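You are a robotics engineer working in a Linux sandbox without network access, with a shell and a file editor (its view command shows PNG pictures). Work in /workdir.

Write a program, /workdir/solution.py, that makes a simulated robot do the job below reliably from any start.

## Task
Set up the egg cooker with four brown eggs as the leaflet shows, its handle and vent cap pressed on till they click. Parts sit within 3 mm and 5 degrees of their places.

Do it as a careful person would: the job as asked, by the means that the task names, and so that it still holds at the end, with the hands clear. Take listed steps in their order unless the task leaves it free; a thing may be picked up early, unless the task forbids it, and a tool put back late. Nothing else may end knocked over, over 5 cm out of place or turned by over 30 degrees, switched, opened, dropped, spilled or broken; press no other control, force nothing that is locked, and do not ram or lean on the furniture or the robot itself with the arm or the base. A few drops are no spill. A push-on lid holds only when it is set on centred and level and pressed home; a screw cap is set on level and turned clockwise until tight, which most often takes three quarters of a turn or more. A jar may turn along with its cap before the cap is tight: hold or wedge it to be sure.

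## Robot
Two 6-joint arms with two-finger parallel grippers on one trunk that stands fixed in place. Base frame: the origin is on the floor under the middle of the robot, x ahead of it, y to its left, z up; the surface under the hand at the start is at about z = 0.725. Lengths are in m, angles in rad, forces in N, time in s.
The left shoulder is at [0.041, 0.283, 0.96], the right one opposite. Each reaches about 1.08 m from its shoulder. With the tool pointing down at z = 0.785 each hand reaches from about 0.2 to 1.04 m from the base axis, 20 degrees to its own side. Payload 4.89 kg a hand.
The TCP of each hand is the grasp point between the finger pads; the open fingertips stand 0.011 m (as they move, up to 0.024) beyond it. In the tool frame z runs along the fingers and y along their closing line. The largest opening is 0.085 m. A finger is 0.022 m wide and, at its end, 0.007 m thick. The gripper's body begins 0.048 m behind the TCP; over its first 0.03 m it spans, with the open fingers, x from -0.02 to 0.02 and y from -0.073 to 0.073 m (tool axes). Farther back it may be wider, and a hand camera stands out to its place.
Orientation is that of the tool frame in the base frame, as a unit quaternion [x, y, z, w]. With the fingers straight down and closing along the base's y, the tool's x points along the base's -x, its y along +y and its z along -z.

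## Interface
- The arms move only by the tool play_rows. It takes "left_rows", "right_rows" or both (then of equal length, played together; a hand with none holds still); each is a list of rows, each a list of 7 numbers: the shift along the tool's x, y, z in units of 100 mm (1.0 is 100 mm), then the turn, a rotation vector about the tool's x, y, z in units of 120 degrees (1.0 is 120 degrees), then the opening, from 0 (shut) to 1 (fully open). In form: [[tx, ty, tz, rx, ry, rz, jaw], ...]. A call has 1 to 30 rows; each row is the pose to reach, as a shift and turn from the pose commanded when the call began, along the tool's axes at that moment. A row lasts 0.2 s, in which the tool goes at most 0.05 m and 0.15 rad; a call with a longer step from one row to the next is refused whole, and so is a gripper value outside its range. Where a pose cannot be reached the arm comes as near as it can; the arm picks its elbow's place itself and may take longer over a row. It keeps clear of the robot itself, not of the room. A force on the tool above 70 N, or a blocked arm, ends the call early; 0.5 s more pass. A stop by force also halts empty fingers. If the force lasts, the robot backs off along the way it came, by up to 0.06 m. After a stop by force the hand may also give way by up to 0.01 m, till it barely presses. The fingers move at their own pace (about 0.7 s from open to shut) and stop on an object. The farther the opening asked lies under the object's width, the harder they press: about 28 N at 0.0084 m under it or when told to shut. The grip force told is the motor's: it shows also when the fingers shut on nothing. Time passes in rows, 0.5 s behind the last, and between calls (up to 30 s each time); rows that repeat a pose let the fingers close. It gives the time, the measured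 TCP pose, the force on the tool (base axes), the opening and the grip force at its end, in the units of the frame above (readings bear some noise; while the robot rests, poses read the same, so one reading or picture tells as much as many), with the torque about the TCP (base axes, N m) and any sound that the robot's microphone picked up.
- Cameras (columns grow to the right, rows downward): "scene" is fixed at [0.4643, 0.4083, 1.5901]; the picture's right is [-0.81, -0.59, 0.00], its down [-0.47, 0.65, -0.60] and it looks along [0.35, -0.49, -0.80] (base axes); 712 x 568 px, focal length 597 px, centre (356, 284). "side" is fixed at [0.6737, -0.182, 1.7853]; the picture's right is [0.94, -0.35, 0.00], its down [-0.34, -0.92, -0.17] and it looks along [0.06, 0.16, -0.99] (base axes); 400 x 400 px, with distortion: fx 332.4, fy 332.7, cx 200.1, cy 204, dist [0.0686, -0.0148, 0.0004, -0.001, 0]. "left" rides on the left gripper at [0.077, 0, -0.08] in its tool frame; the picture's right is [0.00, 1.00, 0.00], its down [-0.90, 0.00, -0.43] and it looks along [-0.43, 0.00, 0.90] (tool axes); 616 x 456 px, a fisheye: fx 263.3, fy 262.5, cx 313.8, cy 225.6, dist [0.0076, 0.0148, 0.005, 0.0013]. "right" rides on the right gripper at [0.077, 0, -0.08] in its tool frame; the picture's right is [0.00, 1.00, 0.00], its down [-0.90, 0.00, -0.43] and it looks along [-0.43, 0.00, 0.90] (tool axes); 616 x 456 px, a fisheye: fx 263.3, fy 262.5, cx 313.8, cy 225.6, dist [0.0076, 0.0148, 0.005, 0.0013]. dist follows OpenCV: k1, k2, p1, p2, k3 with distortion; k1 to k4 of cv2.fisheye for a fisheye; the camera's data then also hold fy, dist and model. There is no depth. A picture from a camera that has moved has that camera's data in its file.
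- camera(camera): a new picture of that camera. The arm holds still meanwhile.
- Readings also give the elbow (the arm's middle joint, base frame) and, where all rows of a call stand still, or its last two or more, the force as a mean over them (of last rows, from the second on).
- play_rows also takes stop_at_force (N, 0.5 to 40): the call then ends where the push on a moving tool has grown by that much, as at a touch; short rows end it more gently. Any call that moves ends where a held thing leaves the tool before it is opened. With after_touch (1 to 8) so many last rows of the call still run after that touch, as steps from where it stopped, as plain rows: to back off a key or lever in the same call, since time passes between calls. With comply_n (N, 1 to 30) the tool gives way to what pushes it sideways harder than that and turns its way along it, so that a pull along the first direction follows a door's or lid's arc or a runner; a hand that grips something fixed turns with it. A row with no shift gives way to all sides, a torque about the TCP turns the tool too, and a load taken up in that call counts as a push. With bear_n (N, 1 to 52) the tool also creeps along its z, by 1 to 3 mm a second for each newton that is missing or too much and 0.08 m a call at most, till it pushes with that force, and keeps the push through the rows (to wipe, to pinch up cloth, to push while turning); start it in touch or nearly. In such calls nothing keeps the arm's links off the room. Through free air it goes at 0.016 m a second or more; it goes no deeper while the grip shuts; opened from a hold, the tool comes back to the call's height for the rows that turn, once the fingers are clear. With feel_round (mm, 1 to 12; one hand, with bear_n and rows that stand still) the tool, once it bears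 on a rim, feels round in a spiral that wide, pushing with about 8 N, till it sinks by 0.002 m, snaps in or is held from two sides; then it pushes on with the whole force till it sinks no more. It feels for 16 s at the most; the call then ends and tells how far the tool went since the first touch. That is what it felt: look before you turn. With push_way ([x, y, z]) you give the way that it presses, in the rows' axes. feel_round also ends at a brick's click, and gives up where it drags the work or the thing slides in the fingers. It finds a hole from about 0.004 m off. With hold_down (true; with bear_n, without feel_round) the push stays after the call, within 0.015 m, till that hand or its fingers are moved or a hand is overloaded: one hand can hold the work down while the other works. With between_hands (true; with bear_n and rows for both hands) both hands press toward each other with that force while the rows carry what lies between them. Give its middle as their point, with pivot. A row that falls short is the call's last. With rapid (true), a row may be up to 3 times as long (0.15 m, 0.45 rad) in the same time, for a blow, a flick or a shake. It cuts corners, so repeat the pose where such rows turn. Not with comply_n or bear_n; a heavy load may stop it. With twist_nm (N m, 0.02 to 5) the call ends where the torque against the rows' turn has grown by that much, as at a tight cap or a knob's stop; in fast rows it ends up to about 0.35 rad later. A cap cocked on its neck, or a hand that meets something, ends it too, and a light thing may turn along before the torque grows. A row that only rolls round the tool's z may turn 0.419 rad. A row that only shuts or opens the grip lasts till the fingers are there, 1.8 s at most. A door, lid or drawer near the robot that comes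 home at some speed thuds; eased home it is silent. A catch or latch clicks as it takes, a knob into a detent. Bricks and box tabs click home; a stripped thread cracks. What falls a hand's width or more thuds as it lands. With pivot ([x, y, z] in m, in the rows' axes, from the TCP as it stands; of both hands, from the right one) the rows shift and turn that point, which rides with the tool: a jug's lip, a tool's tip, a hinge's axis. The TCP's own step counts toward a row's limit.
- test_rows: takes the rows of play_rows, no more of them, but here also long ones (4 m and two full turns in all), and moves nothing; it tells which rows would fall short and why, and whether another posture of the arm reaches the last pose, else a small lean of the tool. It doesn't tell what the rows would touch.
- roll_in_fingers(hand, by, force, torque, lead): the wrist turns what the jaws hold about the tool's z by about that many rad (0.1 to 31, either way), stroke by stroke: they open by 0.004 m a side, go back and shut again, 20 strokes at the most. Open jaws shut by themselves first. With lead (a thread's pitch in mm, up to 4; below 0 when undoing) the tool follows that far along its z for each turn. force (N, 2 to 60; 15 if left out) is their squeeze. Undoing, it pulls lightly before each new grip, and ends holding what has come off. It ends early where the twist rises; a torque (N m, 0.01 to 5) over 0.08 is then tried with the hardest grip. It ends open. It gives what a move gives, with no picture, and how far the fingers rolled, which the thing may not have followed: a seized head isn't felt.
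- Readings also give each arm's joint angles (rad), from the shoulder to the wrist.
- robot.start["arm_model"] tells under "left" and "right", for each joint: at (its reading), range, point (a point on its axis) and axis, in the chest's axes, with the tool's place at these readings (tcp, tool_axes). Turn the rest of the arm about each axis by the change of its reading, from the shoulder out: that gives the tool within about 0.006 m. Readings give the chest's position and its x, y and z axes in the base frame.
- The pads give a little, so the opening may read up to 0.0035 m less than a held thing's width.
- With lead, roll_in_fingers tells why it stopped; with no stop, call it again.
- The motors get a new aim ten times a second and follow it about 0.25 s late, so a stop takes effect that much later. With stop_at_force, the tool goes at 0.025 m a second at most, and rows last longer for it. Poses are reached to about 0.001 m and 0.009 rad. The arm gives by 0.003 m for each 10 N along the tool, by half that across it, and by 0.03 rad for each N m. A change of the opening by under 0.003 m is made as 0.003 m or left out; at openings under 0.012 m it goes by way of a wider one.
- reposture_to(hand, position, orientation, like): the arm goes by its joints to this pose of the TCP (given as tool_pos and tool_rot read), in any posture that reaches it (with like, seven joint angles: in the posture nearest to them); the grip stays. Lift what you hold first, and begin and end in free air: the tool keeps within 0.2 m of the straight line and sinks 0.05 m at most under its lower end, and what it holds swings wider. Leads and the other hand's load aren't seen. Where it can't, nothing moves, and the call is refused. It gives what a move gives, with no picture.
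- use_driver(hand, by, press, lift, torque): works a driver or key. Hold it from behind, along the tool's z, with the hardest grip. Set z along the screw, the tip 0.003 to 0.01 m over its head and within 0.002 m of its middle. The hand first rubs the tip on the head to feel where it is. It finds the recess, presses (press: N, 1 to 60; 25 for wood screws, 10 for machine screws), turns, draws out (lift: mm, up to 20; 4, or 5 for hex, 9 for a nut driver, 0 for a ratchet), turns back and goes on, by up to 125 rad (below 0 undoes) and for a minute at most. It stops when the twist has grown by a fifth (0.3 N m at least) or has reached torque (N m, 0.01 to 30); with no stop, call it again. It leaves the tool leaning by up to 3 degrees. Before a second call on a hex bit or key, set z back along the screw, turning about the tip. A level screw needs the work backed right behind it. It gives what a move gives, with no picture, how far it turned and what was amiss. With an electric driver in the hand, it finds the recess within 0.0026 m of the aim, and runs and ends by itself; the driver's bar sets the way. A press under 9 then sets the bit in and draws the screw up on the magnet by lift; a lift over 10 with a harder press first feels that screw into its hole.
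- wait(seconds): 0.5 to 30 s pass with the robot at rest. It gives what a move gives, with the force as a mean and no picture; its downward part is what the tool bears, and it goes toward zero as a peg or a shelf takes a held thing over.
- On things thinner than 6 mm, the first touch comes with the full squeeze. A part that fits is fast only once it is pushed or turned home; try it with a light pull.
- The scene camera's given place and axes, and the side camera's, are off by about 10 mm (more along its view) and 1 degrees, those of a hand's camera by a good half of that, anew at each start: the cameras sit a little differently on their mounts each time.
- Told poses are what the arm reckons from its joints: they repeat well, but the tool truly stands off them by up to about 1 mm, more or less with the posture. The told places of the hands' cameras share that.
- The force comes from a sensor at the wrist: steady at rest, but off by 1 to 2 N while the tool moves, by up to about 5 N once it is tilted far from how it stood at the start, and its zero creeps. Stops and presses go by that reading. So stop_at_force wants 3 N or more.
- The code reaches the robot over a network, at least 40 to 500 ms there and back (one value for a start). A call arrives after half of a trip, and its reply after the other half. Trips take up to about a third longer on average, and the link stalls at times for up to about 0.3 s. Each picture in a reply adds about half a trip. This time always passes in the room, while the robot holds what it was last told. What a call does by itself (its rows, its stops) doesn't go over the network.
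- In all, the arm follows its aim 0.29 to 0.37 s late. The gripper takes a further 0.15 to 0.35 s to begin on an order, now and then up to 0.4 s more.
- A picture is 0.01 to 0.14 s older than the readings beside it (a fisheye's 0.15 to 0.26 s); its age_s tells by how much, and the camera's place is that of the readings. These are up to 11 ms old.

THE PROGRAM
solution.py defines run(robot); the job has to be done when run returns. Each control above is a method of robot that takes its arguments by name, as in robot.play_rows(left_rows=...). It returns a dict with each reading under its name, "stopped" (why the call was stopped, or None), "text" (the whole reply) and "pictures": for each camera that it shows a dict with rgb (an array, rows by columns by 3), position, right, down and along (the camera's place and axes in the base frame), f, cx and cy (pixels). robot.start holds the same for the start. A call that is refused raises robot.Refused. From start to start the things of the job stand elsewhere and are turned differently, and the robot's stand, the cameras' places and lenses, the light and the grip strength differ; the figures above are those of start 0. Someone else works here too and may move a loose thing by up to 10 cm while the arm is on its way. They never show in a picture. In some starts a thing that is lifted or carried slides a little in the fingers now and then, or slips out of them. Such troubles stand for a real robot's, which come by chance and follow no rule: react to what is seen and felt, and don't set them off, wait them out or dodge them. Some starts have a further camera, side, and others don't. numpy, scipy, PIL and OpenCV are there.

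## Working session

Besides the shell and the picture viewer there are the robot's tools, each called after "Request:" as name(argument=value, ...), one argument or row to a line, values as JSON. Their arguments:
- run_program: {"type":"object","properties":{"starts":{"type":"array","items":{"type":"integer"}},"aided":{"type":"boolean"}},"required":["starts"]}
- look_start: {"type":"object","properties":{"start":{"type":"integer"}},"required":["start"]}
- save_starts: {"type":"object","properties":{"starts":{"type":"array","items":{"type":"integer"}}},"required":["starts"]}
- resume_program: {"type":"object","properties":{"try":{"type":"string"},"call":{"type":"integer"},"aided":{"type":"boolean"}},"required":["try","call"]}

Start 0 reads:
time: 0.0
left_tool_pos: [0.5147, 0.2203, 1.0478]
left_tool_rot: [0.0, 1.0, 0.0, -0.001]
left_ft_force: [0.0, 0.0, 0.0]
left_torque: [0.0, 0.0, 0.0]
left_finger_gap: 0.0852
left_finger_force: 0.1
left_joint angles: [0.141, -0.003, 0.0, 1.819, 1.813, 1.571, 0.141]
left_elbow: [0.0569, 0.4133, 1.385]
right_tool_pos: [0.6749, -0.3287, 1.039]
right_tool_rot: [0.0, 1.0, 0.0, 0.0]
right_ft_force: [0.0, 0.0, 0.0]
right_torque: [0.0, 0.0, 0.0]
right_finger_gap: 0.0852
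right_finger_force: 0.0
right_joint angles: [-0.07, 0.297, 0.0, 1.494, 1.789, 1.571, -0.07]
right_elbow: [0.1852, -0.422, 1.366]
chest position: [-0.0001, 0.0, 0.96]
chest axes: [[1.0, 0.0004, 0.0], [-0.0004, 1.0, 0.0], [0.0, 0.0, 1.0]]
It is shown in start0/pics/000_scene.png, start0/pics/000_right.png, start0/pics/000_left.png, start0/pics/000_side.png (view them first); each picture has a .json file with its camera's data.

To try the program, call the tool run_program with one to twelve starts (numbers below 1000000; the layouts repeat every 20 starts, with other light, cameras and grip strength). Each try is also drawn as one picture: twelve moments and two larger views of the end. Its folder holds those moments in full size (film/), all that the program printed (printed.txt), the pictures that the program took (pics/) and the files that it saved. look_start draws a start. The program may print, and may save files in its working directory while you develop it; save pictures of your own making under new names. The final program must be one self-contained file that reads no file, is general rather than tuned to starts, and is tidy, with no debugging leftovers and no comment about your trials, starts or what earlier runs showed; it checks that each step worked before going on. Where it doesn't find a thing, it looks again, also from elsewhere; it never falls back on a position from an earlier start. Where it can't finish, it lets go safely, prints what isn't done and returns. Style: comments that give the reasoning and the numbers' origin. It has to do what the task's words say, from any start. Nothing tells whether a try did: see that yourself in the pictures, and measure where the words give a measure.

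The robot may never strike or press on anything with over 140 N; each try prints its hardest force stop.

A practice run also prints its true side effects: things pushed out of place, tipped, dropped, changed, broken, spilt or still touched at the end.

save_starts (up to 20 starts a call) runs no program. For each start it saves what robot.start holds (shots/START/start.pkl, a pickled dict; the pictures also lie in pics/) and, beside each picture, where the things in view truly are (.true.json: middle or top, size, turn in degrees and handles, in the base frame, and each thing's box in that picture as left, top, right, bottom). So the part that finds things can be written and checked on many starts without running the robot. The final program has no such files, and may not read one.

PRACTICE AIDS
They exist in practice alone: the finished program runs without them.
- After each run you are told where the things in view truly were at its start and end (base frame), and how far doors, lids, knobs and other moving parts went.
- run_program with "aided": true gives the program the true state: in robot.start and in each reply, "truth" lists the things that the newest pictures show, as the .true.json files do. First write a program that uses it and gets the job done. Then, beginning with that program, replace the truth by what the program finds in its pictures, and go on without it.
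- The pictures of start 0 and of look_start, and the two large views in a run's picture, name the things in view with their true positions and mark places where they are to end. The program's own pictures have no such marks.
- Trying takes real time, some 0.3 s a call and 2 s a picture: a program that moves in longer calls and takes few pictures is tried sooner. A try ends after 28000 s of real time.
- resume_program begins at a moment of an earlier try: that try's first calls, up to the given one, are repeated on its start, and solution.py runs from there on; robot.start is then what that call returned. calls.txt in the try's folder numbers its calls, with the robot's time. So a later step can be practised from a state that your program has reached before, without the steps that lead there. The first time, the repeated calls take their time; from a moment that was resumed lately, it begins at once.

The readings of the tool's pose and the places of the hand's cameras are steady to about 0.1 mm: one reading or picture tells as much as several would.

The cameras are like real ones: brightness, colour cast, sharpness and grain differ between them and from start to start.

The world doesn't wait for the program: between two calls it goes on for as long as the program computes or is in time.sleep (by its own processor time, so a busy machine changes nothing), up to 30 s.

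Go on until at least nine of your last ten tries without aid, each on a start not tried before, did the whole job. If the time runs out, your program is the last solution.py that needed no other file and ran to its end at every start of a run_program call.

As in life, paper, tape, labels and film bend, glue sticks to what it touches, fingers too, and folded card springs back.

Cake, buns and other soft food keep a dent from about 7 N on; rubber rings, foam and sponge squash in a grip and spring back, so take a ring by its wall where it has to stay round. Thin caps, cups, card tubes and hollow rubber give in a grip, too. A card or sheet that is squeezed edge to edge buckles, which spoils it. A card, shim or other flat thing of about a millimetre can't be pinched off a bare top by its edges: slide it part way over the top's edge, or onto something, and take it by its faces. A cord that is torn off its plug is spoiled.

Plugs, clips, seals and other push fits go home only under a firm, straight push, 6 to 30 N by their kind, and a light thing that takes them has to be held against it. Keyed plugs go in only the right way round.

```bash
cd /workdir; ls -laR . | head -50; cat start0/pics/*.json; nproc; free -g; python3 -c "import cv2, numpy, scipy; print(cv2.__version__, numpy.__version__, scipy.__version__)"; pip list 2>/dev/null
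```

```text
.:
total 16
drwxr-xr-x  4 agent agent 4096 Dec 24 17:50 .
drwxr-xr-x 22 root  root  4096 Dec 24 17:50 ..
drwxr-xr-x  2 agent agent 4096 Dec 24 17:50 pics
drwxr-xr-x  3 agent agent 4096 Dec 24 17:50 start0

./pics:
total 8
drwxr-xr-x 2 agent agent 4096 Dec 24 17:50 .
drwxr-xr-x 4 agent agent 4096 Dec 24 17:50 ..

./start0:
total 12
drwxr-xr-x 3 agent agent 4096 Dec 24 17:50 .
drwxr-xr-x 4 agent agent 4096 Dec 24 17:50 ..
drwxr-xr-x 2 agent agent 4096 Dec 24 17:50 pics

./start0/pics:
total 1696
drwxr-xr-x 2 agent agent   4096 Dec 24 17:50 .
drwxr-xr-x 3 agent agent   4096 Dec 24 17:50 ..
-rw-r--r-- 1 agent agent    271 Jan  1  1970 000_left.json
-rw-r--r-- 1 agent agent 359126 Jan  1  1970 000_left.png
-rw-r--r-- 1 agent agent    272 Jan  1  1970 000_right.json
-rw-r--r-- 1 agent agent 472876 Jan  1  1970 000_right.png
-rw-r--r-- 1 agent agent    199 Jan  1  1970 000_scene.json
-rw-r--r-- 1 agent agent 622440 Jan  1  1970 000_scene.png
-rw-r--r-- 1 agent agent    276 Jan  1  1970 000_side.json
-rw-r--r-- 1 agent agent 253324 Jan  1  1970 000_side.png
{"position": [0.4374, 0.2207, 1.1274], "right": [-0.0011, 1.0, -0.0013], "down": [0.9042, 0.0016, 0.4272], "along": [0.4272, -0.0007, -0.9042], "f": 263.3, "cx": 313.8, "cy": 225.6, "fy": 262.5, "dist": [0.0076, 0.0148, 0.005, 0.0013], "model": "fisheye", "age_s": 0.209}{"position": [0.5979, -0.3276, 1.1189], "right": [-0.0004, 1.0, -0.0011], "down": [0.9035, 0.0008, 0.4286], "along": [0.4286, -0.0009, -0.9035], "f": 263.3, "cx": 313.8, "cy": 225.6, "fy": 262.5, "dist": [0.0076, 0.0148, 0.005, 0.0013], "model": "fisheye", "age_s": 0.211}{"position": [0.4643, 0.4083, 1.5901], "right": [-0.8107, -0.5854, 0.0], "down": [-0.4669, 0.6466, -0.6033], "along": [0.3532, -0.4891, -0.7975], "f": 596.6, "cx": 356.0, "cy": 284.0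, "age_s": 0.031}{"position": [0.6737, -0.182, 1.7853], "right": [0.9371, -0.3492, 0.0], "down": [-0.3443, -0.9238, -0.1673], "along": [0.0584, 0.1568, -0.9859], "f": 332.4, "cx": 200.1, "cy": 204.0, "fy": 332.7, "dist": [0.0686, -0.0148, 0.0004, -0.001, 0], "model": "radial", "age_s": 0.019}2
               total        used        free      shared  buff/cache   available
Mem:               3           0           3           0           0           3
Swap:              0           0           0
4.12.0 2.3.5 1.16.1
```

View /workdir/start0/pics/000_scene.png

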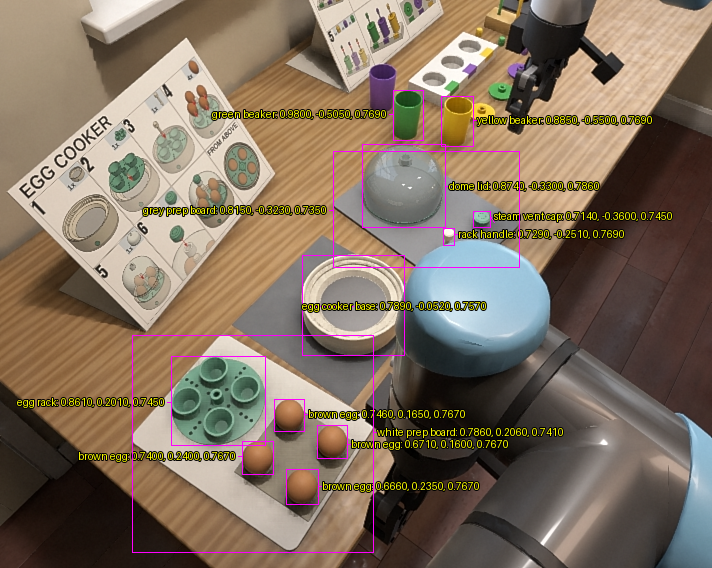

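View /workdir/start0/pics/000_right.png

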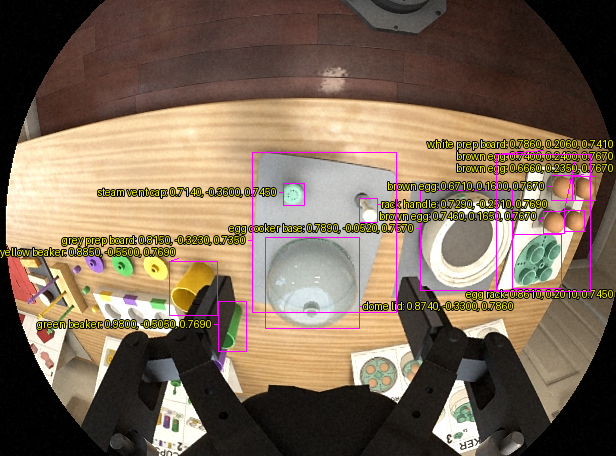

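View /workdir/start0/pics/000_left.png

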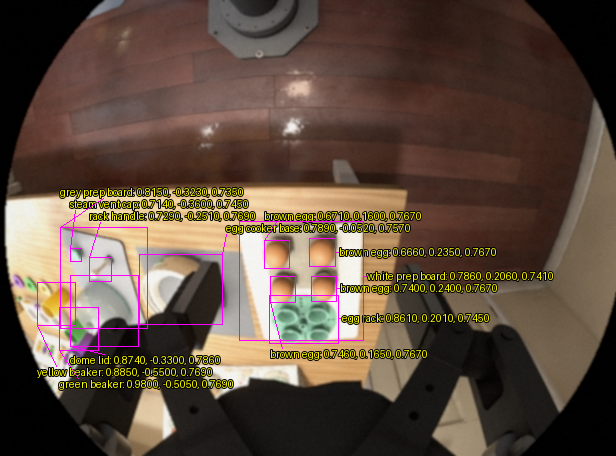

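View /workdir/start0/pics/000_side.png

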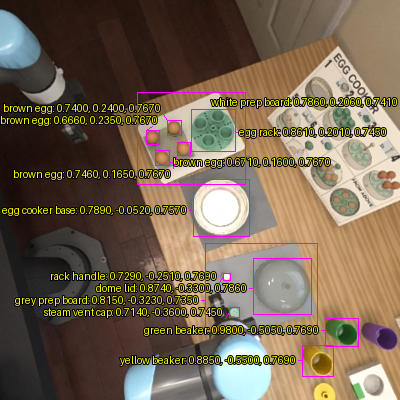

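Request:
save_starts(
  starts=[0,1,2,3,4,5,6,7,8,9,10,11,12,13,14,15,16,17,18,19],
)

```text
shots/0: start.pkl, pics/000_scene.true.json, pics/000_right.true.json, pics/000_left.true.json, pics/000_side.true.json
shots/1: start.pkl, pics/000_scene.true.json, pics/000_right.true.json, pics/000_left.true.json, pics/000_side.true.json
shots/2: start.pkl, pics/000_scene.true.json, pics/000_right.true.json, pics/000_left.true.json, pics/000_side.true.json
shots/3: start.pkl, pics/000_scene.true.json, pics/000_right.true.json, pics/000_left.true.json, pics/000_side.true.json
shots/4: start.pkl, pics/000_scene.true.json, pics/000_right.true.json, pics/000_left.true.json, pics/000_side.true.json
shots/5: start.pkl, pics/000_scene.true.json, pics/000_right.true.json, pics/000_left.true.json, pics/000_side.true.json
shots/6: start.pkl, pics/000_scene.true.json, pics/000_right.true.json, pics/000_left.true.json, pics/000_side.true.json
shots/7: start.pkl, pics/000_scene.true.json, pics/000_right.true.json, pics/000_left.true.json, pics/000_side.true.json
shots/8: start.pkl, pics/000_scene.true.json, pics/000_right.true.json, pics/000_left.true.json, pics/000_side.true.json
shots/9: start.pkl, pics/000_scene.true.json, pics/000_right.true.json, pics/000_left.true.json, pics/000_side.true.json
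shots/10: start.pkl, pics/000_scene.true.json, pics/000_right.true.json, pics/000_left.true.json, pics/000_side.true.json
shots/11: start.pkl, pics/000_scene.true.json, pics/000_right.true.json, pics/000_left.true.json, pics/000_side.true.json
shots/12: start.pkl, pics/000_scene.true.json, pics/000_right.true.json, pics/000_left.true.json, pics/000_side.true.json
shots/13: start.pkl, pics/000_scene.true.json, pics/000_right.true.json, pics/000_left.true.json, pics/000_side.true.json
shots/14: start.pkl, pics/000_scene.true.json, pics/000_right.true.json, pics/000_left.true.json, pics/000_side.true.json
shots/15: start.pkl, pics/000_scene.true.json, pics/000_right.true.json, pics/000_left.true.json, pics/000_side.true.json
shots/16: start.pkl, pics/000_scene.true.json, pics/000_right.true.json, pics/000_left.true.json, pics/000_side.true.json
shots/17: start.pkl, pics/000_scene.true.json, pics/000_right.true.json, pics/000_left.true.json, pics/000_side.true.json
shots/18: start.pkl, pics/000_scene.true.json, pics/000_right.true.json, pics/000_left.true.json, pics/000_side.true.json
shots/19: start.pkl, pics/000_scene.true.json, pics/000_right.true.json, pics/000_left.true.json, pics/000_side.true.json
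```

```bash
cd /workdir; ls shots/0 shots/0/pics; cat shots/0/pics/000_scene.true.json; python3 -c "
import pickle
s=pickle.load(open('shots/0/start.pkl','rb'))
for k,v in s.items():
    if k!='pictures': print(k,':',v)
print({k:{kk:(vv if kk!='rgb' else vv.shape) for kk,vv in v.items()} for k,v in s['pictures'].items()})
"
```

```text
shots/0:
pics
start.pkl

shots/0/pics:
000_left.json
000_left.png
000_left.true.json
000_right.json
000_right.png
000_right.true.json
000_scene.json
000_scene.png
000_scene.true.json
000_side.json
000_side.png
000_side.true.json
{"time_s": 0.0, "things": [{"name": "egg cooker base", "centre": [0.789, -0.052, 0.757], "size": [0.171, 0.171, 0.064], "yaw": -69.0, "tilt": 0, "foot_top_z": [0.725, 0.789], "box": [302, 255, 404, 355]}, {"name": "egg rack", "centre": [0.861, 0.201, 0.745], "size": [0.144, 0.144, 0.024], "yaw": -86.0, "tilt": 0, "foot_top_z": [0.733, 0.757], "box": [171, 356, 265, 445]}, {"name": "brown egg", "centre": [0.666, 0.235, 0.767], "size": [0.043, 0.043, 0.057], "yaw": -86.0, "tilt": 0, "foot_top_z": [0.738, 0.795], "box": [286, 469, 318, 504]}, {"name": "brown egg", "centre": [0.74, 0.24, 0.767], "size": [0.043, 0.043, 0.057], "yaw": -86.0, "tilt": 0, "foot_top_z": [0.738, 0.795], "box": [242, 441, 273, 474]}, {"name": "brown egg", "centre": [0.671, 0.16, 0.767], "size": [0.043, 0.043, 0.057], "yaw": -86.0, "tilt": 0, "foot_top_z": [0.738, 0.795], "box": [317, 425, 347, 458]}, {"name": "brown egg", "centre": [0.746, 0.165, 0.767], "size": [0.043, 0.043, 0.057], "yaw": -86.0, "tilt": 0, "foot_top_z": [0.738, 0.795], "box": [274, 399, 304, 431]}, {"name": "dome lid", "centre": [0.874, -0.33, 0.786], "size": [0.159, 0.159, 0.106], "yaw": -98.0, "tilt": 0, "foot_top_z": [0.733, 0.839], "box": [362, 144, 445, 227]}, {"name":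 "rack handle", "centre": [0.729, -0.251, 0.769], "size": [0.019, 0.019, 0.068], "yaw": -98.0, "tilt": 0, "foot_top_z": [0.735, 0.803], "box": [443, 228, 454, 245]}, {"name": "steam vent cap", "centre": [0.714, -0.36, 0.745], "size": [0.032, 0.032, 0.024], "yaw": -98.0, "tilt": 0, "foot_top_z": [0.733, 0.757], "box": [473, 211, 490, 227]}, {"name": "grey prep board", "centre": [0.815, -0.323, 0.735], "size": [0.22, 0.3, 0.02], "yaw": -98.0, "tilt": 0, "foot_top_z": [0.725, 0.745], "box": [333, 151, 519, 267]}, {"name": "white prep board", "centre": [0.786, 0.206, 0.741], "size": [0.22, 0.3, 0.032], "yaw": -86.0, "tilt": 0, "foot_top_z": [0.725, 0.757], "box": [132, 335, 373, 552]}, {"name": "yellow beaker", "centre": [0.885, -0.55, 0.769], "size": [0.06, 0.058, 0.088], "yaw": -90.0, "tilt": 0, "foot_top_z": [0.725, 0.813], "box": [441, 96, 473, 146]}, {"name": "green beaker", "centre": [0.98, -0.505, 0.769], "size": [0.06, 0.058, 0.088], "yaw": -90.0, "tilt": 0, "foot_top_z": [0.725, 0.813], "box": [393, 90, 423, 140]}]}stopped : None
text : time: 0.0
left_tool_pos: [0.5147, 0.2203, 1.0478]
left_tool_rot: [0.0, 1.0, 0.0, -0.001]
left_ft_force: [0.0, 0.0, 0.0]
left_torque: [0.0, 0.0, 0.0]
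left_finger_gap: 0.0852
left_finger_force: 0.1
left_joint angles: [0.141, -0.003, 0.0, 1.819, 1.813, 1.571, 0.141]
left_elbow: [0.0569, 0.4133, 1.385]
right_tool_pos: [0.6749, -0.3287, 1.039]
right_tool_rot: [0.0, 1.0, 0.0, 0.0]
right_ft_force: [0.0, 0.0, 0.0]
right_torque: [0.0, 0.0, 0.0]
right_finger_gap: 0.0852
right_finger_force: 0.0
right_joint angles: [-0.07, 0.297, 0.0, 1.494, 1.789, 1.571, -0.07]
right_elbow: [0.1852, -0.422, 1.366]
chest position: [-0.0001, 0.0, 0.96]
chest axes: [[1.0, 0.0004, 0.0], [-0.0004, 1.0, 0.0], [0.0, 0.0, 1.0]]
time : 0.0
left_tool_pos : [0.5147, 0.2203, 1.0478]
left_tool_rot : [0.0, 1.0, 0.0, -0.001]
left_ft_force : [0.0, 0.0, 0.0]
left_torque : [0.0, 0.0, 0.0]
left_finger_gap : 0.0852
left_finger_force : 0.1
left_joint angles : [0.141, -0.003, 0.0, 1.819, 1.813, 1.571, 0.141]
left_elbow : [0.0569, 0.4133, 1.385]
right_tool_pos : [0.6749, -0.3287, 1.039]
right_tool_rot : [0.0, 1.0, 0.0, 0.0]
right_ft_force : [0.0, 0.0, 0.0]
right_torque : [0.0, 0.0, 0.0]
right_finger_gap : 0.0852
right_finger_force : 0.0
right_joint angles : [-0.07, 0.297, 0.0, 1.494, 1.789, 1.571, -0.07]
right_elbow : [0.1852, -0.422, 1.366]
chest position : [-0.0001, 0.0, 0.96]
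chest axes : [[1.0, 0.0004, 0.0], [-0.0004, 1.0, 0.0], [0.0, 0.0, 1.0]]
arm_model : {'left': {'at': [0.14067, -0.00332, 0.0, 1.81881, 1.8134, 1.57027, 0.14067], 'range': [[-2.96706, 2.96706], [-1.65806, 1.95477], [0.0, 0.0], [0.03491, 2.86234], [-1.15192, 4.76475], [-2.96706, 2.96706], [-3.05433, 3.05433]], 'point': [[0.06, 0.42, 0.0], [0.0407, 0.2834, 0.0], [0.0407, 0.2834, 0.0], [0.0576, 0.4133, 0.425], [0.4342, 0.3599, 0.3301], [0.4164, 0.2342, 0.3301], [0.5152, 0.2202, 0.2299]], 'axis': [[0.0, 0.0, -1.0], [0.1402, 0.9901, 0.0], [0.0, 0.0, 0.0], [0.1402, 0.9901, 0.0], [-0.1402, -0.9901, 0.0], [0.9901, -0.1402, -0.002], [0.0021, 0.0002, 1.0]], 'slides': [False, False, False, False, False, False, False], 'tcp': [0.5149, 0.2201, 0.0878], 'tool_axes': [[-1.0, 0.0, 0.0021], [0.0, 1.0, -0.0002], [-0.0021, -0.0002, -1.0]]}, 'right': {'at': [-0.07051, 0.29671, 0.0, 1.4933, 1.78949, 1.57097, -0.06946], 'range': [[-2.96706, 2.96706], [-1.65806, 1.95477], [0.0, 0.0], [0.03491, 2.86234], [-1.15192, 4.76475], [-2.96706, 2.96706], [-3.05433, 3.05433]], 'point': [[0.06, -0.42, 0.0], [0.0697, -0.2823, 0.0], [0.0697, -0.2823, 0.0], [0.1844, -0.4218, 0.4064], [0.5661, -0.4487, 0.3212], [0.5751, -0.322, 0.3212], [0.6748, -0.3291, 0.2212]], 'axis': [[0.0, 0.0, 1.0], [0.0704, 0.9975, 0.0], [0.0, 0.0, 0.0], [0.0704, 0.9975, 0.0], [-0.0704, -0.9975, 0.0], [-0.9975, 0.0704, 0.0005], [-0.0005, -0.0001, -1.0]], 'slides': [False, False, False, False, False, False, False], 'tcp': [0.6747, -0.3291, 0.0791], 'tool_axes': [[-1.0, 0.001, 0.0005], [0.001, 1.0, -0.0001], [-0.0005, -0.0001, -1.0]]}}
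{'scene': {'position': array([0.4643, 0.4083, 1.5901]), 'right': array([-0.8107, -0.5854,  0.    ]), 'down': array([-0.4669,  0.6466, -0.6033]), 'along': array([ 0.3532, -0.4891, -0.7975]), 'f': 596.6, 'cx': 356.0, 'cy': 284.0, 'age_s': 0.031, 'rgb': (568, 712, 3)}, 'right': {'position': array([ 0.5979, -0.3276,  1.1189]), 'right': array([-4.0e-04,  1.0e+00, -1.1e-03]), 'down': array([9.035e-01, 8.000e-04, 4.286e-01]), 'along': array([ 4.286e-01, -9.000e-04, -9.035e-01]), 'f': 263.3, 'cx': 313.8, 'cy': 225.6, 'fy': 262.5, 'dist': array([0.0076, 0.0148, 0.005 , 0.0013]), 'model': 'fisheye', 'age_s': 0.211, 'rgb': (456, 616, 3)}, 'left': {'position': array([0.4374, 0.2207, 1.1274]), 'right': array([-0.0011,  1.    , -0.0013]), 'down': array([0.9042, 0.0016, 0.4272]), 'along': array([ 4.272e-01, -7.000e-04, -9.042e-01]), 'f': 263.3, 'cx': 313.8, 'cy': 225.6, 'fy': 262.5, 'dist': array([0.0076, 0.0148, 0.005 , 0.0013]), 'model': 'fisheye', 'age_s': 0.209, 'rgb': (456, 616, 3)}, 'side': {'position': array([ 0.6737, -0.182 ,  1.7853]), 'right': array([ 0.9371, -0.3492,  0.    ]), 'down': array([-0.3443, -0.9238, -0.1673]), 'along': array([ 0.0584,  0.1568, -0.9859]), 'f': 332.4, 'cx': 200.1, 'cy': 204.0, 'fy': 332.7, 'dist': array([ 0.0686, -0.0148,  0.0004, -0.001 ,  0.    ]), 'model': 'radial', 'age_s': 0.019, 'rgb': (400, 400, 3)}}
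```

```bash
cd /workdir; mkdir -p v; cat > mont.py <<'E'
import pickle, numpy as np, cv2, sys
def mont(ims, cols):
    h=max(i.shape[0] for i in ims); w=max(i.shape[1] for i in ims)
    rows=(len(ims)+cols-1)//cols
    out=np.zeros((rows*h,cols*w,3),np.uint8)
    for k,i in enumerate(ims):
        out[(k//cols)*h:(k//cols)*h+i.shape[0],(k%cols)*w:(k%cols)*w+i.shape[1]]=i
    return out
def save(p,im): cv2.imwrite(p,im[:,:,::-1])
E
python3 -c "
from mont import *
for g in range(0,20,6):
    ims=[]
    for i in range(g,min(20,g+6)):
        s=pickle.load(open(f'shots/{i}/start.pkl','rb'))
        im=s['pictures']['scene']['rgb'].copy()
        cv2.putText(im,str(i),(10,30),0,1,(255,255,0),2)
        ims.append(im)
    save(f'v/scene{g}.png',mont(ims,3))
"
```

```text
(no output)
```

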